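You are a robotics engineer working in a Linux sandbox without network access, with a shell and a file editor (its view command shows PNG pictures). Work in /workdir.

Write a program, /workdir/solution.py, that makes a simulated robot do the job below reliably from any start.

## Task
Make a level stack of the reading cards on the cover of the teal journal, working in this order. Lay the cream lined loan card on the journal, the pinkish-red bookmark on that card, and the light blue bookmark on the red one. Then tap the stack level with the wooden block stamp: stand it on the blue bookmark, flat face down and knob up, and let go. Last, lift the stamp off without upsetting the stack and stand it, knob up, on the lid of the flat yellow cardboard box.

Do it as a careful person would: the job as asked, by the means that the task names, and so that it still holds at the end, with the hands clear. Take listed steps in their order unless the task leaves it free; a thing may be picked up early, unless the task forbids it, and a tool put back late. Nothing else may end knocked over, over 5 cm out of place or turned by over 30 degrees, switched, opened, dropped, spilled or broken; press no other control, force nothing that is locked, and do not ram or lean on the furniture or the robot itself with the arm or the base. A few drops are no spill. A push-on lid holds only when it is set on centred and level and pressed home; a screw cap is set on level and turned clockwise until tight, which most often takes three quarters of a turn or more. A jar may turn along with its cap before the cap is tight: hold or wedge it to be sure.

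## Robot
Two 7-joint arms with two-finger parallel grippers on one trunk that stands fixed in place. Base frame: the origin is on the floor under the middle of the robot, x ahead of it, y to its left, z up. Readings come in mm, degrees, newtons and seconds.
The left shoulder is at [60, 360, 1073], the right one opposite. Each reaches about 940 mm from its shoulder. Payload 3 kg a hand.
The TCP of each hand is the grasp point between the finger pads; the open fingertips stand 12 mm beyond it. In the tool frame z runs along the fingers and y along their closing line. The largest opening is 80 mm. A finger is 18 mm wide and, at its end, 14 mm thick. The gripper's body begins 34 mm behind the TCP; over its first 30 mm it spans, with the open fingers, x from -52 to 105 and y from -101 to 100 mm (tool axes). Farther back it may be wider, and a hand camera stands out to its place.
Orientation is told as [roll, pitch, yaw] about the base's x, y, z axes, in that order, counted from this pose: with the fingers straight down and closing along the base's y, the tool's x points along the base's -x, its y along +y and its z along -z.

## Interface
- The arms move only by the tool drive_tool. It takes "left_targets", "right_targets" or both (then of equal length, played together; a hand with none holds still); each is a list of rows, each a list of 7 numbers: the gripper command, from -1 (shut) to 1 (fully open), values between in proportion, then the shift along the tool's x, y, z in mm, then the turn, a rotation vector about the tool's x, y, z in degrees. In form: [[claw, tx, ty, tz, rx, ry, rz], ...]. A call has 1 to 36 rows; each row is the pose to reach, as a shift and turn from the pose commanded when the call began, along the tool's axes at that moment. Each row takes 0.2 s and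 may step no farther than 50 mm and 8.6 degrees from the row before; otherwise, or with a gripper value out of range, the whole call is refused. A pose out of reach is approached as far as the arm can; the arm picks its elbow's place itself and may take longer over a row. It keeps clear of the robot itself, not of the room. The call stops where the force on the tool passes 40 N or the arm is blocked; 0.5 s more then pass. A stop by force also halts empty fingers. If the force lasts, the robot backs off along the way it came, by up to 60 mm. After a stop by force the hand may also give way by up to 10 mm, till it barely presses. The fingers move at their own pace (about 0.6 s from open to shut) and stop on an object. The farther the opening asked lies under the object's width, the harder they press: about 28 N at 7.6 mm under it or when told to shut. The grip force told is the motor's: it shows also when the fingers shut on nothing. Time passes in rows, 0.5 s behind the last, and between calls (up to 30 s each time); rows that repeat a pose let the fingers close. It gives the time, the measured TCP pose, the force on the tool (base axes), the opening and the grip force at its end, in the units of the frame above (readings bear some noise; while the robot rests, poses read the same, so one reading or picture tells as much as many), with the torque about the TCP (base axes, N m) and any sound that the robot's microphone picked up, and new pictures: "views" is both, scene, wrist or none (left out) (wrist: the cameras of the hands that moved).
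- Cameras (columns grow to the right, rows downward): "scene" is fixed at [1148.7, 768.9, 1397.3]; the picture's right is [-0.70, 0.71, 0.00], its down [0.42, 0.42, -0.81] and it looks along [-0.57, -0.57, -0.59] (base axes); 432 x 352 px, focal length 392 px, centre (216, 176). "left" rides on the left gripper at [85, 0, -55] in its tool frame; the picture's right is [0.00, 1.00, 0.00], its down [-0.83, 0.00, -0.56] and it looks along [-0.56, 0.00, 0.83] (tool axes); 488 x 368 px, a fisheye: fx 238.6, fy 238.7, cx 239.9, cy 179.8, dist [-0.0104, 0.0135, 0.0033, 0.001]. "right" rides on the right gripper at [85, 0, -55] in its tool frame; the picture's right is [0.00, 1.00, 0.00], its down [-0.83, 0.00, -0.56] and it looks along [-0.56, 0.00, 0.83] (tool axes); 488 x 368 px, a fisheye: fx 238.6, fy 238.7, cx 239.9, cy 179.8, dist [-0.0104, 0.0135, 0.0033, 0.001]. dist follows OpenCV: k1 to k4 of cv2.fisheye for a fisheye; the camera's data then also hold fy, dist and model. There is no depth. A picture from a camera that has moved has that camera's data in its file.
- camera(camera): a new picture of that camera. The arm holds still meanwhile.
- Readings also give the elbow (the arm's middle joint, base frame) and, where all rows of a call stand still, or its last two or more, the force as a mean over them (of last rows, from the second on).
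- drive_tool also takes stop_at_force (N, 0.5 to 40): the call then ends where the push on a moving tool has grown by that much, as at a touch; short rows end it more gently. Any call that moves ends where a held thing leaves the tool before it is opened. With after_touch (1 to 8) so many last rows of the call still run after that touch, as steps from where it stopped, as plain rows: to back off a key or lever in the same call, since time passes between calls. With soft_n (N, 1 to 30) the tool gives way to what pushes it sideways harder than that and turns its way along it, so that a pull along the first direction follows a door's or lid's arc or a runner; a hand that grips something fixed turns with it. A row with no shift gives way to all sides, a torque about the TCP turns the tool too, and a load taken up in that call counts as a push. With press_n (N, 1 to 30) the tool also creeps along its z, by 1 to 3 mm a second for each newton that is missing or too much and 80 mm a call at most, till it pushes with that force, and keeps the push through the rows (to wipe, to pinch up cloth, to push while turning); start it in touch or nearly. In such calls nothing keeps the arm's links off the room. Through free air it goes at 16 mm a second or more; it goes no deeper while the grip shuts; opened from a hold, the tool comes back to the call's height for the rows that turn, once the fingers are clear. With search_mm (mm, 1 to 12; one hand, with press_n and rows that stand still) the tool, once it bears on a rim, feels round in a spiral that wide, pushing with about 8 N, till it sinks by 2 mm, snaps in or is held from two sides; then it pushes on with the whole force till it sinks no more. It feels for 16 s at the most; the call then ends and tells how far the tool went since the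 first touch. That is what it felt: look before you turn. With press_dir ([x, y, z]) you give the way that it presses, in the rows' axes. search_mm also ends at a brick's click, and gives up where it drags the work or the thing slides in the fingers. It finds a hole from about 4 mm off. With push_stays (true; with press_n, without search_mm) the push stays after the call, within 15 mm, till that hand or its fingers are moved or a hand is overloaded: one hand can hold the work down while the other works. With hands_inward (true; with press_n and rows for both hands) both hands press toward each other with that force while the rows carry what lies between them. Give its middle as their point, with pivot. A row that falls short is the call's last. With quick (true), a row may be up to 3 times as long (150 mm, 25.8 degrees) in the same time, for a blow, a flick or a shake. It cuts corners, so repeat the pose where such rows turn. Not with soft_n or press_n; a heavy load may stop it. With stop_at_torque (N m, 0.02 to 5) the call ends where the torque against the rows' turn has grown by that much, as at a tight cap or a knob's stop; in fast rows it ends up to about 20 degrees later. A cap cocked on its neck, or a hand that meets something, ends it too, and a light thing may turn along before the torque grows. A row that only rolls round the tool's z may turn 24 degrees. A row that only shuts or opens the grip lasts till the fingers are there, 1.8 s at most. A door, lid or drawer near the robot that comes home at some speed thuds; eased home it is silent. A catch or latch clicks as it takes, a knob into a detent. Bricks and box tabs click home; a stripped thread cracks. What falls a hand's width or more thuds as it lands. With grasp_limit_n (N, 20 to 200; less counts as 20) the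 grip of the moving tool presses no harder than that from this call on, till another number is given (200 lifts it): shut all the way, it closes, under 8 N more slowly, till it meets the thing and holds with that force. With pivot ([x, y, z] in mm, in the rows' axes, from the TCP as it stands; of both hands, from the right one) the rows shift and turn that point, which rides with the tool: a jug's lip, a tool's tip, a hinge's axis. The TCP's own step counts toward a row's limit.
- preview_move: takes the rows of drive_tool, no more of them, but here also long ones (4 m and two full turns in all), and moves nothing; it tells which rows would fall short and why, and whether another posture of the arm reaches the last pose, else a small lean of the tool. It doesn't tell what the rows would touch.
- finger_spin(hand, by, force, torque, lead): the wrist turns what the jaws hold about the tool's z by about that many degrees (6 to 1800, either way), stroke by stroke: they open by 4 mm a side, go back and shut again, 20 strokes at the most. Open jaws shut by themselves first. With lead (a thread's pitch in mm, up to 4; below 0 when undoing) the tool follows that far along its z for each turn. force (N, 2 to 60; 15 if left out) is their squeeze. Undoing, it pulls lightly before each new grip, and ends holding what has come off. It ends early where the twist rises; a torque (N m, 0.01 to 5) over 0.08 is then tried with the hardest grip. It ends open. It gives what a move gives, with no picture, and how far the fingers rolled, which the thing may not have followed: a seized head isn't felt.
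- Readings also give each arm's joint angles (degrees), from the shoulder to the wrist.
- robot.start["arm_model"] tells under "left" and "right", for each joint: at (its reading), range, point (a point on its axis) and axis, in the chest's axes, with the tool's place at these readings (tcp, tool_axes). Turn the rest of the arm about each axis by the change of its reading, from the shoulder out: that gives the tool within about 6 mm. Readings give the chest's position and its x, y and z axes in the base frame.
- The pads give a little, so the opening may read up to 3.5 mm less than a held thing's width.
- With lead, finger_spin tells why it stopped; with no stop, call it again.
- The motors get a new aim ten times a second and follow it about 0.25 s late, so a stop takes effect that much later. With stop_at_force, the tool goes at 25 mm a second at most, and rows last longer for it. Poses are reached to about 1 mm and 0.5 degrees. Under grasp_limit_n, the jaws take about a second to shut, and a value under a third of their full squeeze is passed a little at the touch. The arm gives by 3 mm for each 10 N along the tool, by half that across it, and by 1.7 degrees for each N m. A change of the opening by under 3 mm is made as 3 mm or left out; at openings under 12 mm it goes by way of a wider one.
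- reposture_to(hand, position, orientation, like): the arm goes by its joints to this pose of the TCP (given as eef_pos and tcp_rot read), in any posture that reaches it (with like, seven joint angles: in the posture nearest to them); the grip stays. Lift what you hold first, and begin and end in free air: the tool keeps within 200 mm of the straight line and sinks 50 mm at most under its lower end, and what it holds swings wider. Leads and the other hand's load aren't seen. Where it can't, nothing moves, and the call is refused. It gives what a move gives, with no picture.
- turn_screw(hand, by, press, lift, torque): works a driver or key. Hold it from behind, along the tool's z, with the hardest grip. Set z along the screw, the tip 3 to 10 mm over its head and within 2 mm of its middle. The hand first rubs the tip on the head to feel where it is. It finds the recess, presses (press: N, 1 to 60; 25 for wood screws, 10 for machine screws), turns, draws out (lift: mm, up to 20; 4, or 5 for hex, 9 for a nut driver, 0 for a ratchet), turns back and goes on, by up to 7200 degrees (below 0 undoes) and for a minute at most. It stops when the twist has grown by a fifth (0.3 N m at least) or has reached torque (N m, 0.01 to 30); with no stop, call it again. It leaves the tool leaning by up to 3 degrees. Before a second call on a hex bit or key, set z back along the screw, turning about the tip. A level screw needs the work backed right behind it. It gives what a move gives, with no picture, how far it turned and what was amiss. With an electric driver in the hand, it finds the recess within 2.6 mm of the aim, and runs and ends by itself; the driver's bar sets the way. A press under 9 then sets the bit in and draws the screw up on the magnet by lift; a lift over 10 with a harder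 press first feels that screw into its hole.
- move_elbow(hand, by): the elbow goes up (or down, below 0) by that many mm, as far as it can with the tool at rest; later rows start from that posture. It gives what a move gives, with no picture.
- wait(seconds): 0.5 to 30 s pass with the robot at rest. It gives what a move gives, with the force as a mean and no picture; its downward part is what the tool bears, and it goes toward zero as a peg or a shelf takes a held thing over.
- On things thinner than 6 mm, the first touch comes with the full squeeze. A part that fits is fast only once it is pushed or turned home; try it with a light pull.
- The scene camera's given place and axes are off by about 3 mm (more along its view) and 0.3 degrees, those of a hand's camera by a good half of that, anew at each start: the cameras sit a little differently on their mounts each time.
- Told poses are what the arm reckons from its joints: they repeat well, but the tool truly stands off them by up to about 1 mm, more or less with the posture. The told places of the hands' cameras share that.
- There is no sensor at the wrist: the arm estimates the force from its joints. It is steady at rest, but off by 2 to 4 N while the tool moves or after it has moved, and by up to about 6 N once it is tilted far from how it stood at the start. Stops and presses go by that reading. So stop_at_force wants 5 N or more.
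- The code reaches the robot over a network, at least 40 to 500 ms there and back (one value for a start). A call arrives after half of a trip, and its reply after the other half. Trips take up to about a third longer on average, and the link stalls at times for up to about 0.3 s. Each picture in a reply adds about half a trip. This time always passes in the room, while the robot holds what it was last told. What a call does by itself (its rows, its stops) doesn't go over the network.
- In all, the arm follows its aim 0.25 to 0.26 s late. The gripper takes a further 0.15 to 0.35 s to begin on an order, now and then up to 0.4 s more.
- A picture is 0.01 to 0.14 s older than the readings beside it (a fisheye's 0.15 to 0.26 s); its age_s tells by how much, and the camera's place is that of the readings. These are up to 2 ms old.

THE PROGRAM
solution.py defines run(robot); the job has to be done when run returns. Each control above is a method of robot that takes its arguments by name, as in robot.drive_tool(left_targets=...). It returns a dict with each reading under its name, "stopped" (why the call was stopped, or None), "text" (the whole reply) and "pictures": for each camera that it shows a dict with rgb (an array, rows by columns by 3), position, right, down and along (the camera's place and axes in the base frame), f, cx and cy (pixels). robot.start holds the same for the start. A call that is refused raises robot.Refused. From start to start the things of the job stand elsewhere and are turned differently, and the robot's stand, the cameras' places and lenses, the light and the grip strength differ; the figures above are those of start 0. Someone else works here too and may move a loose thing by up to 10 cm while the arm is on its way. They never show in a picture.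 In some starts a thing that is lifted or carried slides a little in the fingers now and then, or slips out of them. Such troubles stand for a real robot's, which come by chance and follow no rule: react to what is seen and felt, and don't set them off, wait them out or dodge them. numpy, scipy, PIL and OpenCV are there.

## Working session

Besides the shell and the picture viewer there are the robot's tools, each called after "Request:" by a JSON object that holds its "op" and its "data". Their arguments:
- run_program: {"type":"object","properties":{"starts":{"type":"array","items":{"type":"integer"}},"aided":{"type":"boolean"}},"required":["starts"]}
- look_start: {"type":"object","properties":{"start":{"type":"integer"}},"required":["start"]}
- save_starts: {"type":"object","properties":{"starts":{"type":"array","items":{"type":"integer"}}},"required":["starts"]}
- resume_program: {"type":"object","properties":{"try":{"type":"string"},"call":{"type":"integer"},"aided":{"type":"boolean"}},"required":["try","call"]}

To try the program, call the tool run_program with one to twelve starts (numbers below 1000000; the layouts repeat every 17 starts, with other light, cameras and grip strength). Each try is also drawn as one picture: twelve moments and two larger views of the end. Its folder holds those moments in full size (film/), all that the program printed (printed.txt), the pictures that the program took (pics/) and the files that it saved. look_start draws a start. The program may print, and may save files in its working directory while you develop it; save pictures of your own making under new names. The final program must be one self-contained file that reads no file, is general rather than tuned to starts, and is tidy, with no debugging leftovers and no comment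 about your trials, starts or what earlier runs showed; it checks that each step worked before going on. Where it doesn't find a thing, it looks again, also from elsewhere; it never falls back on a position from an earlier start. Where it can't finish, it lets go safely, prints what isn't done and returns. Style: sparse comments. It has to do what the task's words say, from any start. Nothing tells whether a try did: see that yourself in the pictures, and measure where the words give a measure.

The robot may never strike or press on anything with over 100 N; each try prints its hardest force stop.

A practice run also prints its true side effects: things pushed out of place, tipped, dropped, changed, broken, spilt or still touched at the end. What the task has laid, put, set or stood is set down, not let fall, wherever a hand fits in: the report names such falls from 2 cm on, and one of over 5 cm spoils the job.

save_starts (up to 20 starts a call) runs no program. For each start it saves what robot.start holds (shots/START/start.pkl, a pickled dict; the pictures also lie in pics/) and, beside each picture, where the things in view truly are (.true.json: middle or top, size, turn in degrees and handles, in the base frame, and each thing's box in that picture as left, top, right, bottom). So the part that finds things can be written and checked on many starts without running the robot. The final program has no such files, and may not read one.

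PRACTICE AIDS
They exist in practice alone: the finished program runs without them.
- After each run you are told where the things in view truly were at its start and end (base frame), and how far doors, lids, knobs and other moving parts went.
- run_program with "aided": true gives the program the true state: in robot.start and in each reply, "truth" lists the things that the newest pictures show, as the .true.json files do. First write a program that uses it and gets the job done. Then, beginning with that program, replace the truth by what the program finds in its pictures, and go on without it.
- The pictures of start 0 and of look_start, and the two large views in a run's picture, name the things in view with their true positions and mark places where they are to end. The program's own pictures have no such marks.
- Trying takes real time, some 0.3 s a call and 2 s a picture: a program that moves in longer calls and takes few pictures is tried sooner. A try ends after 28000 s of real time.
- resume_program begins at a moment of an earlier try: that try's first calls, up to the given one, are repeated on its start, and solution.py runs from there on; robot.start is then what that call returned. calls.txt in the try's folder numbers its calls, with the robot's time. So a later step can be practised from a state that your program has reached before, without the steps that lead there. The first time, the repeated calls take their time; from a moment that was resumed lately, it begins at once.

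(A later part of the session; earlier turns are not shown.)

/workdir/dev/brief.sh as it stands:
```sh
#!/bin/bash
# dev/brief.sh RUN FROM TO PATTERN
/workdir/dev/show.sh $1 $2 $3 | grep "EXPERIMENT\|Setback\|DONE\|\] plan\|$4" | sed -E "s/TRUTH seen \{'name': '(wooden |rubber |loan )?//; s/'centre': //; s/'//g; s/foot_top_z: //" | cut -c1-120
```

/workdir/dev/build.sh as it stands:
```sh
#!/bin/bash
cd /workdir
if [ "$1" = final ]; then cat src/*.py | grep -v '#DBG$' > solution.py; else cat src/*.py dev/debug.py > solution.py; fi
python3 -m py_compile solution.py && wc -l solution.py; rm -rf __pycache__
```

```bash
cd /workdir && sed -n 201,440p src/d_plan.py
```

```text
            outline = np.vstack([corners((-.5, .5), (-.5, .5), (0, .3)), corners((-.2, .2), (-.4, .4), (1,))])
            views = [view.without(stamp.world(outline * stamp.size)) for view in views]
        bases = [self.things[base] for base in BASES if base in self.things and name not in BASES]
        places = [(window, self.level)] + [(square(base.at, 80), base.top[2]) for base in bases]
        if name in BOOKMARKS:
            places += [(square(base.at, 110), self.level, roll) for roll in (35, 60) for base in bases]
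        if known and known.at[2] > self.level + 1:
            places.insert(0, (square(known.at, 50), known.at[2]))
        thing = next(filter(None, (find(*place) for place in places)), None)
        if thing is None:
            return False
        level = max([self.level] + [other.top[2] for other in self.beneath(thing)])
        if abs(level - thing.at[2]) > 2:
            thing = find(square(thing.at, 50), level) or thing
        thing.at[2] = level
        if known:
            thing.yaw = known.yaw + wrap(thing.yaw - known.yaw)
        for rider in self.things.values():
            if name == 'journal' and known and rider.at[2] > known.top[2] - 1 and known.bears(rider):
                rider.at, rider.yaw = thing.world(known.local(rider.at)), rider.yaw + thing.yaw - known.yaw
        self.things[name] = thing
        return True

    def rests_on(self, name, support, slack):
        thing, below = self.things[name], self.things[support]
        along, across, rise = abs(below.local(thing.at) - below.size[2] * UP)
        if support == 'box':
            along, across = along / 1.5, across / 2
        askew = 0 if name == 'stamp' else abs(wrap(thing.yaw - below.yaw))
        return rise < 1 and max(along / 10, across / 6, askew / 6) < slack

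    def rate(self, arm, paths, joints, opening, name=None, supports=(), limit=BAD):
        """For each path: its cost, its least room toward unknown things and the joint angles at its end.
        The named thing is left out, and the fingers and their load may touch the supports."""
        joints, strain, pivots = arm.trace(paths, joints)
        tips = tool_points(paths, np.vstack([finger_points(opening), arm.load]))
        forearm = np.linspace(pivots[..., 4, :], pivots[..., 3, :], 4, axis=-2)
        body = np.concatenate([tool_points(paths, BODY[:, :3]), forearm], -2)
        radii = np.append(BODY[:, 3], [68] * 4)
        from_desk = np.maximum(-self.inside(body), body[..., 2] - self.level)
        parked = np.linspace(arm.shoulder, arm.home[:3], 5) * (1, -1, 1)
        from_parked_arm = norm(np.minimum(body[..., None, :] - parked, (np.inf, np.inf, 0))).min(-1) - 80
        room = np.minimum((np.min([self.room(body, name), from_desk, from_parked_arm], 0) - radii).min(-1),
                          self.room(tips, name, *supports).min(-1))
        loose = np.minimum((self.clutter.distance(body) - radii).min(-1), self.clutter.distance(tips).min(-1))
        hard = strain + penalty(room - 2, 15)
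        costs = hard + 3 * np.log1p(penalty(loose, 25, 2))
        return np.where(hard.max(1) < limit, costs.max(1) + costs.mean(1), np.inf), loose.min(1), joints[:, -1]

    def distrust(self, poses):
        """A cost for poses like those in which something went wrong."""
        return sum(6 * np.exp(-(norm(poses[..., :3] - pose[:3]) / 60) ** 2 - (norm(poses[..., 3:] - pose[3:]) / 40) ** 2)
                   for pose in self.mishaps)

    def rate_grips(self, arm, thing, grips, opening):
        poses = arm.unwound(thing.place(grips))
        paths = filled(np.stack([backed(poses, HOVER), poses], 1), 2)
        supports = [other.name for other in self.beneath(thing)]
        costs = self.rate(arm, paths, arm.usual_joints(poses), opening, thing.name, supports)[0]
        return costs + self.distrust(poses) + norm(poses - arm.pose) / 150, poses

    def plan_put(self, arm, grips, costs, goals, inertia=0):
        plans = []
        for goal, extra in goals:
            total, poses = self.rate_grips(arm, goal, grips, OPENING[goal.name])
            total += costs + extra + inertia * ramp(norm(poses - arm.pose), 25, 40)
            plans.append(Plan(total.min(), arm, grips[total.argmin()], goal, OPENING[goal.name]))
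        return cheapest(plans)

    def can_lower(self, arm, goal):
        pose = arm.onward(goal.place(arm.grip))
        cost = self.rate(arm, filled([(arm.pose, pose, backed(pose, HOVER))], 4), arm.joints, OPENING[goal.name], goal.name)[0]
        outline = goal.outline(8) + UP
        return cost[0] < BAD and min(self.inside(outline).min(), self.clutter.distance(outline).min()) > 12

    def plan_carry(self, arms, name, goals):
        grips, extra = holding_grips(self.things[name])
        plans = []
        for arm in arms:
            costs = extra + self.rate_grips(arm, self.things[name], grips, OPENING[name])[0]
            usable = np.isfinite(costs)
            if usable.any():
                plans.append(self.plan_put(arm, grips[usable], costs[usable], goals))
        return cheapest(filter(None, plans))

    def plan_righting(self, arms, fallen):
        """Take the fallen stamp by its knob and swing it upright, to a goal in the air."""
        plans = []
        supports = [name for name, other in self.things.items()
                    if other.top[2] < fallen.ball[2] - 9 and other.margin(fallen.ball) < 60]
        over = np.array([*fallen.ball[:2], self.floor(fallen.ball, 60) + CARRY])
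        goals = [Thing('stamp', over, fallen.yaw + 90 + turn) for turn in range(-150, 151, 30)]
        for arm in arms:
            for pitch in arm.grip[4:5] if arm.held else np.array([0, 7]) - min(fallen.tilt, 90) / 2:
                grip, upright = righting_grips(fallen, pitch)
                pose = fallen.place(grip)
                lead = [] if arm.held else [backed(pose, HOVER), pose]
                paths = filled([(*lead, raised(pose, CARRY), goal.place(upright)) for goal in goals], 6)
                paths += (arm.onward(pose) if arm.held else arm.unwound(pose)) - pose
                joints = arm.trace(filled([(arm.pose, paths[0, 0])], 12), arm.joints)[0][0, -1]
                costs = self.rate(arm, paths, joints, OPENING[FALLEN], FALLEN, supports, np.inf if arm.held else BAD)[0]
                costs += (norm(paths[:, 0] - arm.pose) + norm(paths[:, -1] - paths[:, 0])) / 150
                plans.append(Plan(costs.min() + self.distrust(paths[0, 6]), arm, grip, goals[costs.argmin()], OPENING[FALLEN]))
        return cheapest(plans)

    def shoving_grips(self, thing, goal, opening):
        """Fingertips on top of the flat thing, or better behind its edge where that is high enough."""
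        places = (0,) if opening == WIDE else range(-50, 51, 25)
        yaws = (0, 90, 180, 270) if opening + 2 * FINGER < thing.size[1] else (90, 270)
        grips, costs = tip_grips(places, thing.size[2], yaws, (-35, -20, 0, 20, 35))
        props, way = self.props(thing), bearing(thing.local(goal.at))
        for prop in props:
            # Pressed near the rim that it leans on, it would tip up on edge.
            costs += 16 * ramp(prop.margin(fingertips(thing.place(grips), opening)).min(1), 50, 0)
        if thing.name in BOOKMARKS and not self.beneath(thing) and abs(wrap(way, 90)) + abs(goal.yaw - thing.yaw) < 8:
            behind = -unit(way).round() * (thing.size / 2 + (opening / 2 + FINGER + 12, 13, 0))
            grips = np.vstack([grips, shifted(tip_grips((0,), 0, yaws, (0,))[0], behind)])
            costs = np.append(costs + 5, np.zeros(len(yaws)))
        offsets = range(-12, 13, 4) if props else (0,)
        return np.vstack([shifted(grips, (0, y, 0)) for y in offsets]), np.hstack([costs + (y / 7) ** 2 for y in offsets])

    def plan_shove(self, arms, name, goals):
        """Fingertips drag or push the flat thing; only wide ones can turn it."""
        thing, plans = self.things[name], []
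        props, supports = self.props(thing), [other.name for other in self.beneath(thing)]
        others = [other for other in self.things.values() if other.name not in (name, *supports)]
        supports += [prop.name for prop in props]
        for goal, extra in goals:
            rims = np.array([thing.toward(goal, share).outline(10) + UP / 2 for share in np.linspace(0, 1, 7)])
            for room, scale in [(other.margin(rims), BAD) for other in others] + [(self.clutter.distance(rims), 4)]:
                extra += penalty(room[1:].min() + max(0, 10 - room[0].min()), 20, scale)
            for arm, opening in product(arms if extra < 2 * BAD else (), (WIDE, 20)):
                grips, costs = self.shoving_grips(thing, goal, opening)
                paths = drag_paths(thing, goal, grips, 7)
                paths += arm.unwound(paths[:, :1]) - paths[:, :1]
                tips = fingertips(paths, opening)
                costs += np.where(self.inside(tips).min((1, 2)) > 8, extra, np.inf) + self.distrust(paths[:, 0])
                costs += sum(penalty(prop.margin(tips).min((1, 2)).clip(0), 6, 2 * BAD) for prop in props)
                paths = np.concatenate([backed(paths[:, :1], HOVER), paths], 1)
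                costs += self.rate(arm, paths, arm.usual_joints(paths[:, 0]), opening, name, supports)[0]
                costs += norm(paths[:, 0] - arm.pose) / 150 + (opening < WIDE) * abs(wrap(goal.yaw - thing.yaw))
                plans.append(Plan(costs.min(), arm, grips[costs.argmin()], goal, opening))
        return cheapest(plans)

    def plan_lay(self, arm, leads, joints, goals, inertia=0):
        """For each run of lead poses and its first posture: the cost of laying the card after it, and where."""
        places = [Thing('card', goal.at, self.heading + wrap(goal.yaw - self.heading, 360)) for goal, _ in goals]
        lay = card_keys(arm.mirror)[2]
        paths = filled([np.vstack([lead, place.place(lay)]) for lead, place in product(leads, places)], 4)
        costs = self.rate(arm, paths, np.repeat(joints, len(places), 0), WIDE, 'card', ['journal'])[0]
        costs += inertia * (abs(paths[:, -1, 3] - paths[:, 0, 3]) > 15)
        costs = costs.reshape(len(leads), -1) + [extra for _, extra in goals]
        return costs.min(1), [places[i] for i in costs.argmin(1)]

    def plan_edge_grips(self, arms, cards, goals, count=12):
        """Ways to take the card where it juts over the edge and lay it. Their grip is the posture to come in with."""
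        plans = []
        for arm in arms:
            take, lift, _ = card_keys(arm.mirror)
            tries = [(card, extra, (0, 45, elbow, 148, wrist, 100, -90))
                     for card, extra in cards for elbow in (-25, -5, 15) for wrist in (-140, 140)]
            paths = filled([card.place(take[::-1]) for card, _, _ in tries], 5)
            joints = arm.solve(paths[:, 0], np.array([seed for *_, seed in tries], float), 40)[0]
            costs, _, entries = self.rate(arm, paths, joints, 30, 'card')
            costs += self.distrust(paths[:, 0])
            order = np.argsort(costs + [extra for _, extra, _ in tries])
            few = [i for sign in (-1, 1) for i in order[np.isfinite(costs[order]) & (joints[order, 4] * sign > 0)][:count]]
            if few:
                costs[few] += self.plan_lay(arm, [tries[i][0].place(lift) for i in few], joints[few], goals)[0]
                plans += [Plan(costs[i] + tries[i][1], arm, entries[i], tries[i][0], 30) for i in few]
        return sorted((plan for plan in plans if np.isfinite(plan.cost)), key=lambda plan: plan.cost)

    def jutting(self, at, yaw):
        """The card moved square to the edge until it juts out by OVERHANG."""
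        depth = (SIZE['card'][0] / 2 - OVERHANG) * np.cos(np.radians(yaw - self.heading))
        return Thing('card', at + (depth - self.inside(at)) * unit(self.heading), yaw)

    def plan_route(self, arm, goals, limit=1.5 * BAD):
        """Key poses of the best way to one of the goals and its room toward unknown things, or None."""
        start, tumbles = arm.pose, arm.held in STAMPS
        inward = ((0, 0), (50, 0), (100, 0)) if tumbles else ((0, 0),)
        direct = product((0,), (False,), inward, (.5,))
        detours = product((0, 30, 70, 130, 210), (False, True), (*inward, (-70, 0), (-170, 0), (-60, 110), (-60, -110)),
                          (0, .5, 1))
        for options, good in ((direct, 2), (detours, np.inf)):
            routes = []
            for goal, (rise, level, aside, turned) in product(goals, options):
                first, last = raised(start, rise), raised(goal, rise)
                if level:
                    first[2] = last[2] = max(first[2], last[2])
                middle = shifted((first + last) / 2, (*aside, 0))
                middle[3:] = first[3:] + turned * (last[3:] - first[3:])
                routes.append([start, first, middle, last, goal])
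            routes = np.array(routes)
            paths = filled(routes, 7)
            costs, loose, _ = self.rate(arm, paths, arm.joints, arm.opening, arm.held, limit=limit)
            if costs.min() < good:
                costs += norm(np.diff(routes, axis=1)).sum(1) / 200
                if arm.held:
                    from_edge = self.inside(tool_points(paths, arm.load)).mean(2)
                    costs += routes[..., 2].max(1) / 40 + 4 * ramp(from_edge.min(1), 30, 0)
                    costs += 12 * tumbles * ramp(from_edge, 150, 40).mean(1)
                dbg('route', len(routes), routes[costs.argmin()][1:4, :4].round().tolist(), costs.min().round(1), loose[costs.argmin()].round())  #DBG
                return routes[costs.argmin()][1:], loose[costs.argmin()]
        return None

    def goals_on(self, name, support):
        """Ways for the thing to lie on the middle of the support, each with a cost for lying askew."""
        below = self.things[support]
        turns = range(0, 360, 180 if name in BOOKMARKS else 30)
        return [(Thing(name, below.top, below.yaw + turn), (support != 'box') * abs(wrap(turn)) / 10) for turn in turns]

    def free_spots(self, name, arms, near, count=8):
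        """Clear places on the desk for the thing, near a point and in easy reach of the arms, each with a cost."""
        thing = self.things[name]
        spots = [Thing(name, self.edge + depth * unit(self.heading) + along * unit(self.heading + 90), yaw)
                 for depth, along in product(range(60, 241, 30), range(-540, 541, 30))
                 for yaw in (thing.yaw, self.heading, self.heading + 90)]
        rims = np.array([spot.outline(20) + UP for spot in spots])
        places = np.array([spot.at for spot in spots])
        room = np.minimum(self.room(rims, name), self.clutter.distance(rims)).min(1)
        costs = (penalty(room, 100 if name == 'stamp' else 50) + penalty(self.inside(rims).min(1), 25)
                 + norm(places - near) / 150 + np.where(room > 15, 0, np.inf))
        for arm in arms:
            costs += penalty(780 - norm((places - arm.shoulder)[:, :2]), 80)
        return [(replace(thing, at=spots[i].at, yaw=spots[i].yaw + turn), costs[i]) for i in np.argsort(costs)[:count]
                if np.isfinite(costs[i]) for turn in (0, 180)]

    def nudges(self, name, count=16):
        """Places close by that give the flat thing more room, each with a cost."""
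        thing, goals = self.things[name], []
        for reach, way in product((30, 55, 85, 120, 170), range(0, 360, 18)):
            goal = Thing(name, thing.world(reach * unit(way)), thing.yaw)
            rims = np.array([thing.toward(goal, share).outline(10) for share in (0, .3, .6, 1)])
            room = np.min([other.margin(rims) for other in self.things.values() if other is not thing], 0)
            if self.inside(goal.at) > 22 and room.min() > min(room[0].min(), 8) - 5:
                cramped = penalty(np.minimum(room[-1], self.clutter.distance(rims[-1] + UP)), 35)
                effort = reach / 80 + 12 * (name in BOOKMARKS and way % 90 > 0)
                goals.append((goal, effort + cramped.mean() + cramped.max() / 4 + penalty(self.inside(goal.at), 60)))
        return sorted(goals, key=lambda goal: goal[1])[:count]
```

```bash
cd /workdir && cat src/e_job.py
```

```text
# ---------------------------------------------------------------- the job

STEPS = (('card', 'journal', 'lay the loan card on the journal'),
         ('red', 'card', 'lay the red bookmark on the card'),
         ('blue', 'red', 'lay the blue bookmark on the red one'),
         ('stamp', 'blue', 'tap the stack with the stamp'),
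         ('stamp', 'box', 'stand the stamp on the box'))
SURVEY = np.array([(520, 200, 1090), (690, 140, 1050), (690, 340, 1050), (640, 540, 1050)], float)
WHOLE_DESK = (440, 1020, -720, 720)


def needed(value, complaint):
    if value is None:
        raise Setback(complaint)
    return value


class Job:
    def __init__(self, robot):
        self.robot = robot
        self.arms = [Arm(robot, side) for side in ('left', 'right')]
        self.desk, self.active = None, None
        self.done = self.moves = self.surveys = 0
        self.corrections = [0] * len(STEPS)

    # ------------------------------------------------------------ getting about

    def follow(self, arm, route):
        keys, loose = needed(route, f'the {arm.side} arm has no way to go')
        if loose > 0:
            arm.move(*keys, step=20 if arm.held else 35, rest=1)
        elif not arm.creep(*keys, force=8):
            raise Setback(f'the {arm.side} arm met something')

    def activate(self, arm):
        if self.active not in (arm, None):
            self.park(self.active)
        self.active = arm

    def travel(self, arm, goal):
        self.activate(arm)
        route = self.desk.plan_route(arm, [goal])
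        if route is None and not arm.held:
            self.straighten(arm)
            route = self.desk.plan_route(arm, [goal])
        self.follow(arm, route)

    def withdraw(self, arm):
        """Up and back to where the arm is free to change its posture."""
        self.activate(arm)
        goals = [np.array([x, y, 1010, *arm.pose[3:]]) for x in (410, 470)
                 for y in (arm.pose[1], (arm.pose[1] + arm.shoulder[1]) / 2)]
        try:
            self.follow(arm, self.desk.plan_route(arm, goals, np.inf))
        except Setback:
            if arm.pose[2] < self.desk.level + 150:
                raise

    def straighten(self, arm):
        self.withdraw(arm)
        arm.relax(np.array([450, arm.pose[1], 1010, 0, 0, 0]))

    def park(self, arm):
        if abs(arm.joints[4]) > 70:
            self.straighten(arm)
        if not arm.is_at(arm.home):
            self.travel(arm, arm.home)
        arm.relax(arm.home)
        self.active = None

    # ------------------------------------------------------------ looking

    def survey(self):
        """Look over the whole desk with both hands, each time from somewhat different places."""
        aside = np.array([-35, 45, 10]) * (self.surveys % 3)
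        views = [] if self.surveys else [arm.view(self.robot.start['pictures'][arm.side]) for arm in self.arms]
        self.surveys += 1
        for arm in self.arms:
            arm.open(WIDE)
            for at in SURVEY + aside:
                arm.move(np.array([*at * (1, arm.mirror, 1), 0, 0, 0]), step=45, rest=1)
                views.append(arm.look())
            arm.move(arm.home, step=45, rest=1)
            views.append(arm.look())
            arm.relax(arm.home)
        overview = View(self.robot.camera(camera='scene')['pictures']['scene'])
        dbg_survey(views, overview)  #DBG
        if self.desk is None:
            try:
                self.chart(desk_level(views), views, overview)
                level = self.feel_desk()
            except Setback:
                self.desk = None
                raise
            self.chart(level, views, overview)
        else:
            self.take_stock(views, overview)

    def chart(self, level, views, overview):
        self.desk = Desk(level, needed(find_edge(views, level), 'the edge of the desk was not found'))
        self.desk.map_clutter(views + [overview])
        self.take_stock(views, overview)

    def take_stock(self, views, overview):
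        desk = self.desk
        unseen = [name for name in ('box', 'journal', 'stamp', 'blue', 'red', 'card')
                  if not (desk.buried(name) or desk.recognise(name, views, WHOLE_DESK))]
        desk.map_clutter(views + [overview])
        not_due = set(STACK[self.done + 2:]) & set(desk.things)
        for name in unseen:
            if name not in not_due and not desk.riders(name):
                self.search(name)
                desk.map_clutter(views + [overview])

    def search(self, name):
        """Look from close by for a thing that the survey missed, all round where each hand last lost its hold."""
        for arm in self.arms:
            for slip, shift in product(arm.slips[-1:], corners((-90, 50), (-75, 75))):
                pose = np.array([*slip + shift, self.desk.level + 125, 0, 0, 0])
                self.activate(arm)
                if route := self.desk.plan_route(arm, [pose]):
                    self.follow(arm, route)
                    if self.desk.recognise(name, [arm.look()], square(pose, 130)):
                        return
        raise Setback(f'not found: {name}')

    def feel_desk(self):
        desk = self.desk
        near = desk.things['card'].at
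        arm = min(self.arms, key=lambda arm: norm(arm.shoulder - near))
        spot = needed(next(iter(desk.free_spots('stamp', [arm], near)), None), 'the desk has no clear place')[0]
        pose = raised(np.array([*spot.at, 0, 0, 0]), TIP)
        self.travel(arm, raised(pose, 50))
        arm.open(20)
        height = arm.touch(pose, 15, 15)
        arm.move(raised(pose, HOVER))
        return desk.level + needed(height, 'the desk was not felt') - .3

    def locate(self, arm, *names):
        """Find these things near where they were: from here, else from higher up and from the sides."""
        origin, views = arm.pose, []
        for shift in ((0, 0, 0), (-30, 0, 80), (-50, 110, 130), (-50, -110, 130)):
            if any(shift):
                route = self.desk.plan_route(arm, [shifted(origin, shift)])
                if route is None:
                    continue
                self.follow(arm, route)
            views.append(arm.look())
            names = [name for name in names
                     if not self.desk.recognise(name, views[-1:], square(self.desk.things[name].at, 130))]
            if not names:
                break
        if len(views) > 1:
            self.travel(arm, origin)
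        if names:
            raise Setback(f'not found: {", ".join(names)}')
        return views[0]

    def approach(self, name, planner):
        """Hover over the thing as the planner wants, and look, until it is where the plan took it to be."""
        for looks in range(5):
            plan, before = needed(planner(), f'there is no way to handle the {name}'), self.desk.things[name]
            dbg('plan', name, plan.arm.side, round(plan.cost, 1), plan.grip.round(), plan.opening, plan.goal.at.round(), round(plan.goal.yaw))  #DBG
            hover = backed(plan.arm.unwound(before.place(plan.grip)), HOVER)
            if not plan.arm.is_at(hover):
                self.travel(plan.arm, hover)
            elif looks:
                return plan
            plan.arm.open(plan.opening)
            self.locate(plan.arm, name)
            if name not in self.desk.things or abs(self.desk.things[name].at[2] - before.at[2]) > 12:
                raise Surprise
            if self.desk.things[name].agrees(before, 3 + 2 * looks):
                return plan
        raise Setback(f'the {name} does not keep still')

    # ------------------------------------------------------------ handling

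    def shove(self, name, goals):
        plan = self.approach(name, lambda: self.desk.plan_shove(self.arms, name, goals))
        arm, thing = plan.arm, self.desk.things[name]
        path = arm.onward(drag_paths(thing, plan.goal, plan.grip, 5))
        arm.open(plan.opening)
        arm.move(backed(path[0], HOVER - 15))
        height, leaning = needed(arm.touch(path[0]), f'the {name} was not felt'), self.desk.props(thing)
        if height > (25 if leaning else 12):
            raise Setback(f'something is in the way over the {name}')
        base = [other.name for other in self.desk.beneath(thing)[:1]]
        force, step = 5 if plan.opening < WIDE else 7, 2 if leaning else 4.5
        if not (arm.drive(arm.pose, rest=2, press_n=force)
                and arm.drive(*path[1:], step=step, turn=3, rest=1, press_n=force, stop_at_force=20)):
            self.desk.mishaps.append(path[0])
        thing.at = thing.at + (arm.pose - path[0])[:3] * (1, 1, 0)
        above = backed(arm.pose, HOVER)
        arm.drive(raised(arm.pose, 15), step=8)
        arm.move(above, step=15, rest=1)
        self.locate(arm, *base, name)

    def pick(self, arm, thing, grip):
        pose = arm.onward(thing.place(grip))
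        arm.move(backed(pose, HOVER - 15))
        if thing.name in STAMPS:
            if not arm.creep(pose):
                raise Setback('the fingers met something beside the stamp')
        else:
            height = arm.touch(pose)
            if height is not None and height > 2.2:
                raise Setback(f'the fingers met something beside the {thing.name}')
            floor = pose[2] + 1 if thing.at[2] > self.desk.level + 1 or height is None else -np.inf
            arm.move(raised(arm.pose, max(.3, floor - arm.pose[2])))
        arm.take(thing, grip)
        arm.move(raised(arm.pose, CARRY + 5), step=8)

    def grip_now(self, arm, view):
        """The grip on a held bookmark as the picture shows it."""
        grip = arm.grip
        if arm.held in STAMPS:
            return grip
        seen = find_flat([arm.view(view.picture)], arm.held, square(arm.pose, 70), arm.pose[2] - grip[2])
        if seen is None:
            return grip
        seen.yaw = arm.pose[3] - grip[3] + wrap(seen.yaw - arm.pose[3] + grip[3])
        along, across, _ = seen.local(arm.pose[:3])
        dbg('in hand', round(along, 1), round(across, 1), round(arm.pose[3] - seen.yaw, 1), 'was', grip.round(1))  #DBG
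        return np.array([along, *grip[1:]]) if abs(across) < 8 and abs(along) < 70 else grip

    def put(self, arm, goals, *base):
        """Set the held thing down at one of the goals, which move with the named base thing."""
        name = arm.held
        for looks in range(6):
            plan = needed(self.desk.plan_put(arm, arm.grip[None], 0, goals(), 2 * looks),
                          f'there is no way to set the {name} down')
            pose = arm.unwound(plan.goal.place(arm.grip))
            if looks and arm.is_at(raised(pose, CARRY)):
                break
            self.travel(arm, raised(pose, CARRY))
            arm.grip = self.grip_now(arm, self.locate(arm, *base))
        else:
            raise Setback(f'the place for the {name} does not keep still')
        self.set_down(arm, plan.goal, *base)

    def set_down(self, arm, goal, *base):
        pose = arm.onward(goal.place(arm.grip))
        arm.move(raised(pose, CARRY - 4))
        needed(arm.touch(pose, below=25), f'the {goal.name} was not felt to arrive')
        arm.move(raised(arm.pose, .4))
        arm.open(OPENING[goal.name])
        self.desk.things[goal.name] = goal
        arm.move(backed(arm.pose, HOVER), step=12, rest=2)
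        self.locate(arm, *base, goal.name)

    def carry(self, name, goals, *base):
        plan = self.approach(name, lambda: self.desk.plan_carry(self.arms, name, goals()))
        self.pick(plan.arm, self.desk.things[name], plan.grip)
        self.put(plan.arm, goals, *base)

    def set_aside(self, name, *finishers):
        desk = self.desk
        spots = desk.free_spots(name, finishers, desk.things[name].at)
        if name == 'stamp' or desk.plan_carry(self.arms, name, spots):
            self.carry(name, lambda: spots)
        else:
            self.shove(name, spots + [(goal, cost + self.moves) for goal, cost in desk.nudges(name)])

    def bring(self, name, support):
        """One move that gets a bookmark or the stamp onto the support, or makes that possible."""
        desk = self.desk
        if desk.plan_carry(self.arms, name, desk.goals_on(name, support)):
            self.carry(name, lambda: desk.goals_on(name, support), 'box' if support == 'box' else 'journal')
            return
        finisher = min(self.arms, key=lambda arm: norm(arm.shoulder - desk.things[support].at))
        aside = desk.free_spots('stamp', [finisher], desk.things['stamp'].at)
        stamp_first = self.stamp_hinders(name, support) and desk.plan_carry(self.arms, 'stamp', aside)
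        self.set_aside('stamp' if stamp_first else name, finisher)

    def stamp_hinders(self, name, support):
        desk = self.desk

        def possible():
            return [desk.plan_carry(self.arms, name, [(desk.things[name], 0)]) is not None,
                    any(desk.plan_put(arm, *holding_grips(desk.things[name]), desk.goals_on(name, support)) for arm in self.arms)]
        if name == 'stamp':
            return False
        with_stamp, stamp = possible(), desk.things.pop('stamp')
        without = possible()
        desk.things['stamp'] = stamp
        return with_stamp != without

    def stand_up(self):
        """One move that gets the fallen stamp nearer to standing."""
        desk = self.desk
        fallen = desk.things[FALLEN]
        plan = desk.plan_righting(self.arms, fallen)
        if plan is None or plan.cost > BAD:
            spots = [(spot, cost + there.cost) for spot, cost in desk.free_spots(FALLEN, [], fallen.at, 12)
                     if (there := desk.plan_righting(self.arms, spot)) and (plan is None or there.cost < plan.cost - 5)]
            if plan is None or desk.plan_carry(self.arms, FALLEN, spots):
                self.carry(FALLEN, lambda: spots)
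                return
        plan = self.approach(FALLEN, lambda: desk.plan_righting(self.arms, desk.things[FALLEN]))
        arm, upright = plan.arm, righting_grips(desk.things[FALLEN], plan.grip[4])[1]
        self.pick(arm, desk.things[FALLEN], plan.grip)
        plan = desk.plan_righting([arm], desk.things[FALLEN])
        arm.move(arm.onward(plan.goal.place(upright)), turn=4)
        del desk.things[FALLEN]
        desk.things['stamp'], arm.held, arm.grip = plan.goal, 'stamp', upright
        below = replace(plan.goal, at=np.array([*plan.goal.at[:2], desk.level]))
        if desk.can_lower(arm, below):
            self.set_down(arm, below)
        else:
            spots = desk.free_spots('stamp', [arm], below.at, 20)
            self.put(arm, lambda: spots)

    # ------------------------------------------------------------ the card

    def bring_card(self):
        """One move that gets the card nearer to lying square on the journal."""
        desk = self.desk
        card, journal = desk.things['card'], desk.things['journal']
        if journal.bears(card):
            self.shove('card', [(Thing('card', journal.top, journal.yaw), 0)])
            return
        card = Thing('card', card.at, desk.heading + wrap(card.yaw - desk.heading))
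        slants = [card.yaw] if abs(card.yaw - desk.heading) < 35 else []
        ready = [(card, -1 - self.moves)] if slants and norm(desk.jutting(card.at, card.yaw).at - card.at) < 7 else []
        slants += [yaw for yaw in desk.heading + np.arange(-28, 29, 14) if abs(yaw - card.yaw) > 7]
        places = [(desk.jutting(card.at + aside * unit(desk.heading + 90), yaw),
                   abs(aside) / 80 + abs(yaw - desk.heading) / 30 + (1 + self.moves) * (yaw != card.yaw))
                  for aside in range(-280, 281, 40) for yaw in slants]
        places = [(place, cost) for place, cost in places if desk.room(place.outline(20), 'card').min() > 15]
        plans = desk.plan_edge_grips(self.arms, ready + places, desk.goals_on('card', 'journal'))
        dbg('edge grips', [(round(p.cost, 1), p.goal.at[1].round(), round(p.goal.yaw)) for p in plans[:4]], plans and plans[0].grip.round())  #DBG
        if plans and plans[0].goal is card:
            self.lay_card(plans[0].arm, card, plans[0].grip)
            return
        # Turning takes the fingers wide apart, and so has to be done further in.
        goals = {id(plan.goal): (Thing('card', plan.goal.at + (plan.goal.yaw != card.yaw) * 65 * unit(desk.heading),
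                                       plan.goal.yaw), plan.cost - plans[0].cost) for plan in plans[::-1]}
        goals = sorted(goals.values(), key=lambda goal: goal[1])[:6]
        self.shove('card', goals if desk.plan_shove(self.arms, 'card', goals) else desk.nudges('card'))

    def lay_card(self, arm, card, posture):
        take, lift, _ = map(card.place, card_keys(arm.mirror))
        self.withdraw(arm)
        arm.open(30)
        try:
            arm.reposture(take[0], posture)
        except self.robot.Refused:
            self.desk.mishaps += [take[2]] * 2
            return
        arm.move(take[1], step=20, rest=1)
        if not arm.creep(take[2]):
            raise Setback('the fingers met something at the card')
        arm.take(card)
        arm.move(*lift[1:], step=10, turn=4)
        self.put_card(arm, lambda: self.desk.goals_on('card', 'journal'), 'journal')

    def put_card(self, arm, goals, *base):
        desk = self.desk
        for looks in range(6):
            costs, best = desk.plan_lay(arm, [arm.pose], [arm.joints], goals(), 2 * looks)
            dbg('lay', costs.round(1), best[0].at.round(), round(best[0].yaw))  #DBG
            if not np.isfinite(costs[0]):
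                raise Setback('there is no way to lay the card down')
            hover, down, steep, back, out = best[0].place(card_keys(arm.mirror)[2])
            if looks and arm.is_at(hover):
                break
            self.travel(arm, hover)
            self.locate(arm, *base)
        else:
            raise Setback('the journal does not keep still')
        arm.move(hover, down, step=5, rest=1)
        for opening in (14, 30, 55, WIDE):
            arm.open(opening)
        desk.things['card'] = best[0]
        arm.move(steep, back, step=3, turn=2)
        arm.move(out, step=15)
        self.straighten(arm)
        self.inspect(*base, 'card')

    def inspect(self, *names):
        """Look at these things from close above the last one."""
        thing, plans = self.desk.things[names[-1]], []
        grips, extra = tip_grips((0,), thing.size[2], range(0, 360, 45), (-30, 0, 30))
        for arm in self.arms:
            costs = extra + self.desk.rate_grips(arm, thing, raised(grips, 10), WIDE)[0]
            plans.append(Plan(costs.min(), arm, grips[costs.argmin()], thing, WIDE))
        plan = needed(cheapest(plans), f'there is no way to look at the {thing.name}')
        self.travel(plan.arm, backed(plan.arm.unwound(thing.place(plan.grip)), HOVER))
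        self.locate(plan.arm, *names)

    # ------------------------------------------------------------ the whole

    def holds(self, step, allowance=0.):
        name, support, _ = STEPS[step]
        return self.desk.rests_on(name, support, min(1 + .6 * self.corrections[step], 2.2) + allowance)

    def advance(self):
        desk, height = self.desk, min(self.done, 3)
        if FALLEN in desk.things:
            self.stand_up()
        elif height and not self.holds(height - 1, .8):
            self.done, self.moves = height - 1, 0
        elif self.holds(self.done):
            self.done, self.moves = self.done + 1, 0
            dbg('DONE', self.done)  #DBG
        else:
            self.make_move(*STEPS[self.done][:2])
            if height and not desk.riders(STACK[height]):
                self.inspect('journal', STACK[height])

    def make_move(self, name, support):
        desk = self.desk
        thing = (desk.riders(name) + [desk.things[name]])[0]
        self.moves += 1
        self.corrections[self.done] += thing.name == name and desk.things[support].bears(thing)
        if thing.name != 'stamp' and desk.props(thing) and desk.plan_shove(self.arms, thing.name, desk.nudges(thing.name)):
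            self.shove(thing.name, desk.nudges(thing.name))
        elif thing.name != name:
            self.set_aside(thing.name)
        elif name == 'card':
            self.bring_card()
        else:
            self.bring(name, support)

    def let_go(self, arm):
        """Set down whatever the hand holds, open it and lift it clear."""
        if arm.held:
            spots = self.desk.free_spots(arm.held, [arm], arm.pose[:3])
            with suppress(Setback):
                if arm.held == 'card':
                    self.put_card(arm, lambda: spots)
                else:
                    self.put(arm, lambda: spots)
        if arm.held:
            arm.creep(raised(arm.pose, -400))
        arm.open(max(arm.opening, 60))
        for away in (backed, raised):
            with suppress(Setback):
                arm.move(away(arm.pose, 50), step=10)

    def recover(self):
        arm = self.active
        if arm and self.desk:
            self.desk.mishaps.append(arm.pose)
            self.let_go(arm)
            self.park(arm)

    def work(self):
        setbacks, lost = 0, True
        for _ in range(120):
            try:
                if lost:
                    self.recover()
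                    if setbacks > 17:
                        break
                    self.survey()
                    lost = False
                if self.done == len(STEPS):
                    break
                with suppress(Surprise):
                    self.advance()
            except (Setback, self.robot.Refused) as trouble:
                print('Setback:', trouble)
                setbacks, lost = setbacks + 1, True
        with suppress(Setback, self.robot.Refused):
            if self.active and self.active.held:
                self.let_go(self.active)
            if self.active:
                self.park(self.active)
        for *_, step in STEPS[self.done:]:
            print('Not done:', step)


def run(robot):
    Job(robot).work()
```

```bash
cd /workdir && cat dev/show.sh; ls runs/020_start0; dev/brief.sh 020_start0 0 400 "TRUTH\|flat journal 0.[7-9]" | head -90
```

```text
#!/bin/bash
# dev/show.sh RUN FROM TO [grep -v pattern]: compact log between call numbers
f=/workdir/runs/$1/log.txt; [ -f $f ] || f=/workdir/runs/$1/printed.txt
awk -v a=$2 -v b=$3 '{ if (match($0,/^\[[0-9]+/)) n=substr($0,2,RLENGTH-1)+0; if (n>=a && n<=b) print }' $f | grep -v "picture\|${4:-route}" | sed -E "s/np.float64//g; s/  +/ /g; s/\[ /[/g; s/'press_n': /P/; s/'stop_at_force': /S/; s/stopped in row ([0-9]+) \([a-z]+ hand\): the force on the tool changed.*/T\1/; s/ [0-9]+s\]/]/; s/\.0?([] ,])/\1/g" | cut -c1-170
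calls.txt
film
film.png
log.txt
look002.pkl
look004.pkl
look006.pkl
look008.pkl
look010.pkl
look012.pkl
look014.pkl
look016.pkl
look018.pkl
look020.pkl
look029.pkl
look046.pkl
look048.pkl
look050.pkl
look052.pkl
look054.pkl
look056.pkl
look058.pkl
look060.pkl
look062.pkl
look064.pkl
look068.pkl
look077.pkl
look084.pkl
look088.pkl
look105.pkl
look107.pkl
look109.pkl
look111.pkl
look113.pkl
look115.pkl
look117.pkl
look119.pkl
look121.pkl
look123.pkl
look133.pkl
look138.pkl
look148.pkl
look157.pkl
look161.pkl
look169.pkl
look176.pkl
look180.pkl
look197.pkl
look199.pkl
look201.pkl
look203.pkl
look205.pkl
look207.pkl
look209.pkl
look211.pkl
look213.pkl
look215.pkl
look219.pkl
look229.pkl
look233.pkl
look241.pkl
look249.pkl
look253.pkl
look269.pkl
look271.pkl
look273.pkl
look275.pkl
look277.pkl
look279.pkl
look281.pkl
look283.pkl
look285.pkl
look287.pkl
look291.pkl
look301.pkl
look304.pkl
look312.pkl
look316.pkl
look324.pkl
look331.pkl
pics
printed.txt
solution.py
views1.pkl
views2.pkl
views3.pkl
views4.pkl
views5.pkl
[21] flat journal 0.9 0.98 [674.2 187.8 761 ] 132.8 
[26] flat journal 0.91 0.99 [674.8 187.8 759.7] 132.6 
[26] plan red left 14 [40 0 12 180 0 0] 52 [768 165 778] 69
[29] plan red left 10.6 [40 0 12 180 0 0] 52 [768 165 778] 69
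[42] TRUTH dropped [768, 165, 761] 71 tilt 0 [760, 763]
[65] flat journal 0.92 0.99 [664 271.8 759.7] 133.3 
[65] plan red left 7.2 [0 0 12 0 0 0] 52 [664 272 777] 313
[77] flat journal 0.78 1 [661.1 272.8 759.7] 132.8 
[84] flat journal 0.95 1 [661.2 273.3 759.7] 133.3 
[84] flat journal 0.83 1 [661.2 273.3 759.7] 133.3 
[84] TRUTH after [661, 274, 779] -47 tilt 0 [777, 780]
[85] DONE 1
[85] TRUTH after [661, 274, 779] -47 tilt 0 [777, 780]
[86] plan red left 18.2 [43 0 14 0 -15 0] 52 [742 234 778] 61
[101] TRUTH dropped [750, 230, 771] 50 tilt 31 [760, 781]
[124] flat journal 0.88 0.96 [662.8 272.5 759.7] 133.5 
[124] plan red left 20.8 [-106 0 12 90 0 0] 20 [650 103 760] 231
[142] plan red left 14 [0 0 15 90 0 0] 80 [799 201 760] 231
[157] TRUTH after [796, 205, 761] 49 tilt 0 [760, 763]
[158] plan red left 3.1 [0 0 12 180 0 0] 52 [663 273 777] 133
[169] flat journal 0.77 1 [660.4 273.4 759.7] 133.1 
[176] flat journal 0.95 1 [660.8 273.7 759.7] 133.3 
[176] flat journal 0.83 1 [660.8 273.7 759.7] 133.3 
[176] TRUTH after [660, 273, 779] -47 tilt 0 [777, 780]
[177] DONE 1
[177] TRUTH after [660, 273, 779] -47 tilt 0 [777, 780]
[178] plan red left 7.5 [-40 0 12 180 0 0] 52 [695 191 778] 48
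[193] TRUTH dropped [704, 185, 761] -137 tilt 0 [760, 763]
[216] flat journal 0.97 0.96 [661.2 274.9 759.7] 133.4 
[216] flat journal 0.85 0.96 [661.2 274.9 759.7] 133.4 
[216] plan red left 12.2 [-106 4 12 90 0 0] 20 [615 101 760] 223
[229] TRUTH after [620, 107, 761] -137 tilt 0 [760, 763]
[230] plan red left 1.8 [0 0 12 180 0 0] 52 [661 275 777] 133
[241] flat journal 0.76 1 [660.7 273.2 759.7] 133.2 
[249] flat journal 0.95 1 [660.6 273.7 759.7] 133.2 
[249] flat journal 0.83 1 [660.6 273.7 759.7] 133.2 
[249] TRUTH after [660, 274, 779] 134 tilt 0 [777, 780]
[250] DONE 1
[250] TRUTH after [660, 274, 779] 134 tilt 0 [777, 780]
[251] plan red left 17.8 [-43 0 14 180 -15 0] 52 [737 289 778] 137
[265] TRUTH dropped [741, 298, 770] 130 tilt 30 [760, 781]
[288] flat journal 0.97 0.99 [662.5 271.1 759.7] 132.1 
[288] flat journal 0.85 0.99 [662.5 271.2 759.7] 132 
[288] plan red left 10.6 [106 0 12 270 0 0] 20 [797 227 760] 131
[301] TRUTH after [795, 241, 761] 133 tilt 0 [760, 763]
[302] plan red left 6.3 [0 31 12 270 0 0] 20 [818 260 760] 133
[312] TRUTH after [814, 260, 761] 134 tilt 0 [760, 763]
[313] plan red left 9.5 [-40 0 12 180 0 0] 52 [662 271 777] 132
[316] plan red left 8.9 [-40 0 12 180 0 0] 52 [662 271 777] 132
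[324] flat journal 0.83 1 [662.4 271.1 759.7] 133.1 
[324] flat journal 0.71 1 [658.1 275.8 759.7] 133.1 
[331] flat journal 0.94 1 [662.8 273.2 759.7] 134 
[331] flat journal 0.82 1 [662.8 273.2 759.7] 134 
[331] TRUTH after [664, 270, 779] 133 tilt 0 [777, 780]
[332] DONE 1
[332] TRUTH after [664, 270, 779] 133 tilt 0 [777, 780]
```

```bash
cd /workdir && cat dev/exp_lean.py; cat dev/all.sh
```

```text
def run(robot):
    global STEPS
    job = Job(robot)
    def truth(tag):
        for t in robot.camera(camera='scene')['truth']:
            if 'bookmark' in t['name'] and norm(np.array(t['centre'][:2]) - job.desk.things['blue'].at[:2]) > 15: dbg('TRUTH', tag, t['centre'], t['yaw'], 'tilt', t['tilt'], t['foot_top_z'])
        _state['n'] += 1
    rng = np.random.default_rng(int(np.asarray(robot.start['pictures']['left']['rgb']).sum()) % 100000)
    job.survey()
    desk = job.desk
    STEPS = (('red', 'journal', 'x'),)
    for cycle in range(4):
        try:
            j = desk.things['journal']
            for _ in range(200):
                p, n = rim(j.size, 10); i = rng.integers(len(p)); yaw = j.yaw + bearing(n[i]) + rng.choice((90, -90)) + rng.normal(0, 12)
                goal = Thing('red', j.world(p[i] + n[i] * rng.uniform(1, 14)) + 18 * UP, yaw)
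                o = goal.outline(8) - 17 * UP
                if desk.room(o, 'red', 'journal').min() > 15 and desk.inside(o).min() > 15 and desk.clutter.distance(o).min() > 15 and desk.plan_carry(job.arms, 'red', [(goal, 0)]): break
            plan = job.approach('red', lambda: desk.plan_carry(job.arms, 'red', [(goal, 0)]))
            arm = plan.arm
            job.pick(arm, desk.things['red'], plan.grip)
            job.travel(arm, raised(arm.unwound(goal.place(arm.grip)), 8))
            arm.open(50)
            arm.slips.append(arm.pose[:2])
        except (Setback, Surprise) as e:
            print('EXPERIMENT', e); job.recover(); job.survey(); continue
        job.done = job.moves = 0; job.corrections = [0]
        lost, setbacks = True, 0
        for _ in range(9):
            try:
                if lost:
                    job.recover(); truth('dropped')
                    if setbacks > 1: break
                    job.survey(); lost = False
                if job.done: break
                with suppress(Surprise): job.advance()
                truth('after')
            except (Setback, robot.Refused) as e:
                print('Setback', e); lost = True; setbacks += 1
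        print('cycle', cycle, 'done', job.done)
        if lost: return
#!/bin/bash
cd /workdir; export OMP_NUM_THREADS=1 OPENBLAS_NUM_THREADS=1
python3 dev/mock.py 0 1 2 3 4 5 6 7 8 "$@" > /tmp/a.txt 2>&1 &
python3 dev/mock.py 9 10 11 12 13 14 15 16 "$@" > /tmp/b.txt 2>&1; wait
cat /tmp/a.txt /tmp/b.txt | grep -v '\] edge' | cut -c1-260
```

```bash
cd /workdir && dev/brief.sh 020_start8 0 400 "TRUTH\|flat journal 0.[89]" | head -40; echo; dev/brief.sh 020_start3 0 500 "TRUTH" | tail -30; cat runs/020_start3/printed.txt | tail
```

```text
[21] flat journal 0.89 0.92 [659.1 180.9 760 ] 4.1 
[26] flat journal 0.89 0.93 [659.1 181 760.3] 4.1 
[26] plan red left 13.8 [40 0 12 180 0 0] 52 [734 229 778] 109
[29] plan red left 10.9 [40 0 12 180 0 0] 52 [734 229 778] 109
[41] TRUTH dropped [735, 228, 761] -71 tilt 0 [760, 763]
[64] flat journal 0.86 0.95 [614.7 104.5 760.3] 6.3 
[64] plan red left 10.6 [-40 0 12 180 0 0] 52 [615 105 778] 186
[75] flat journal 0.84 1 [614.8 103.3 760.3] 6 
[82] flat journal 0.93 1 [617.1 102.1 760.3] 6 
[82] flat journal 0.81 1 [617.1 102.1 760.3] 6 
[82] TRUTH after [618, 103, 779] 6 tilt 0 [777, 780]
[83] DONE 1
[83] TRUTH after [618, 103, 779] 6 tilt 0 [777, 780]
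[84] plan red left 14 [-43 0 14 180 -15 0] 52 [702 79 778] 90
[99] TRUTH dropped [710, 75, 771] -86 tilt 31 [760, 781]
[122] flat journal 0.87 0.94 [614.3 102.5 760.3] 5.1 
[122] plan red left 8.4 [136 0 12 270 0 0] 80 [717 -44 760] 95
[137] TRUTH after [723, -32, 761] -85 tilt 0 [760, 763]
[138] plan red left 2.9 [0 0 12 180 0 0] 52 [614 102 778] 185
[156] flat journal 0.93 1 [616.7 102 760.3] 5.9 
[156] flat journal 0.81 1 [616.7 102 760.3] 5.9 
[156] TRUTH after [617, 102, 779] 6 tilt 0 [777, 780]
[157] DONE 1
[157] TRUTH after [617, 102, 779] 6 tilt 0 [777, 780]
[158] plan red left 3.6 [-40 0 12 180 0 0] 52 [696 153 778] -96
[172] TRUTH dropped [706, 153, 761] 96 tilt 0 [760, 763]
[195] flat journal 0.9 0.94 [614.2 102.5 760.3] 5.6 
[195] plan red left 10 [106 0 12 270 0 0] 20 [723 -17 760] 96
[210] TRUTH after [724, -6, 761] 97 tilt 0 [760, 763]
[211] plan red left 3.1 [106 0 12 270 0 0] 20 [726 -36 760] 97
[220] TRUTH after [726, -25, 761] 97 tilt 0 [760, 763]
[221] plan red left 3 [0 0 12 180 0 0] 52 [614 103 778] 186
[239] flat journal 0.93 1 [616.9 99.6 760.3] 5.5 
[239] flat journal 0.81 1 [616.9 99.6 760.3] 5.5 
[239] TRUTH after [618, 101, 779] -175 tilt 0 [777, 780]
[240] DONE 1
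[240] TRUTH after [618, 101, 779] -175 tilt 0 [777, 780]
[241] plan red left 4.3 [40 0 12 180 0 0] 52 [689 149 778] 95
[255] TRUTH dropped [700, 148, 772] 95 tilt 35 [760, 783]
[278] flat journal 0.88 0.94 [612.4 100.5 760.3] 5.8 

[26] plan red right 21.4 [-43 0 14 180 -15 0] 52 [617 6 778] 279
[31] plan red right 14.1 [-43 0 14 180 -15 0] 52 [617 6 778] 279
[35] EXPERIMENT the fingers met something beside the red
[62] plan red left 39.6 [-3 0 14 180 -15 0] 52 [746 18 778] -102
[80] TRUTH dropped [757, 12, 771] -97 tilt 33 [760, 782]
[103] plan red right 14.4 [40 0 12 0 0 0] 52 [679 -44 777] 82
[114] Setback not found: red
[118] TRUTH dropped [757, 12, 771] -97 tilt 33 [760, 782]
[141] plan red right 9.1 [-136 -4 12 270 0 0] 80 [771 127 760] 82
[156] TRUTH after [779, 116, 761] -99 tilt 0 [760, 763]
[157] plan red left 9.6 [0 0 12 0 0 0] 52 [678 -45 777] 262
[163] plan red left 2.6 [0 0 12 0 0 0] 52 [678 -45 777] 262
[171] Setback the red slipped from the fingers
[176] TRUTH dropped [675, -29, 779] 100 tilt 0 [777, 780]
EXPERIMENT the fingers met something beside the red
Setback not found: red
Setback the red slipped from the fingers
cycle 1 done 0
```

```bash
cd /workdir && cp -r src /tmp/src_020 && dev/build.sh && time dev/all.sh | cut -c1-170 | head -24
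```

```text
1725 solution.py
0 calls 147 pics 30 sim 254s cpu 14s margin 13 | caL1 caL1 reL2 blL9 stL18 stL6 | ['lay [0.] [674. 190. 777.] -47']
1 calls 144 pics 30 sim 253s cpu 16s margin 15 | caL1 caL1 reL2 blL2 stL5 stR14 | ['lay [0.] [599.  61. 777.] -66']
2 calls 138 pics 30 sim 230s cpu 13s margin 22 | caL1 caL1 reR2 blR2 stR3 stR4 | ['lay [2.2] [583.  38. 777.] -78']
3 calls 136 pics 28 sim 249s cpu 11s margin 19 | caL2 reL2 blL4 stL11 stR6 | ['lay [0.] [680. -44. 777.] -98']
4 calls 151 pics 30 sim 280s cpu 14s margin 18 | caL5 caL1 reL17 blL7 stL2 stR9 | ['lay [0.] [645. 171. 777.] -93']
5 calls 149 pics 30 sim 280s cpu 15s margin 4 | caL1 caL1 reL2 blL3 stL3 stR15 | ['lay [0.] [578. 189. 777.] -85']
6 calls 143 pics 30 sim 255s cpu 14s margin 17 | caL1 caL1 reL3 blL3 stL11 stR10 | ['lay [0.] [784.  88. 777.] 2']
7 calls 142 pics 30 sim 247s cpu 13s margin 17 | caL1 caL1 reL2 blL5 stL3 stR9 | ['lay [0.] [631. 192. 777.] -98']
8 calls 145 pics 30 sim 265s cpu 13s margin 21 | caL1 caL1 reL2 blL7 stL2 stR9 | ['lay [0.2] [660. 181. 777.] 3']
9 calls 148 pics 30 sim 267s cpu 14s margin 21 | caL1 caL2 reL3 blR8 stL8 stR6 | ['lay [0.] [691. -30. 777.] -116']
10 calls 147 pics 30 sim 263s cpu 13s margin 17 | caL1 caL1 reL2 blR9 stL8 stR8 | ['lay [0.] [616. 171. 777.] -121']
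11 calls 141 pics 30 sim 257s cpu 13s margin 20 | caL1 caL1 reL2 blL3 stL1 stL7 | ['lay [0.4] [645. 249. 777.] 16']
12 calls 141 pics 30 sim 248s cpu 16s margin 16 | caL1 caL1 reR3 blR5 stL9 stL6 | ['lay [0.3] [696. 104. 777.] -18']
13 calls 157 pics 34 sim 261s cpu 22s margin 6 | caL1 caL5 caL1 caL4 reL2 blL8 stL1 stL4 | ['lay [0.] [617. 194. 777.] -82']
14 calls 148 pics 32 sim 251s cpu 13s margin 18 | caL6 caL1 caL0 reL4 blL15 stL3 stL4 | ['lay [3.] [652. 278. 777.] -104']
15 calls 155 pics 30 sim 311s cpu 15s margin 0 | caL1 caL0 reL2 blL8 stL2 stR20 | ['lay [0.4] [648. 194. 777.] 0']
16 calls 149 pics 32 sim 252s cpu 13s margin 17 | caL2 caL1 caL0 reL3 blL3 stL11 stL7 | ['lay [3.] [653. 242. 777.] -113']
real	2m31.149s
user	4m47.598s
sys	0m3.298s
```

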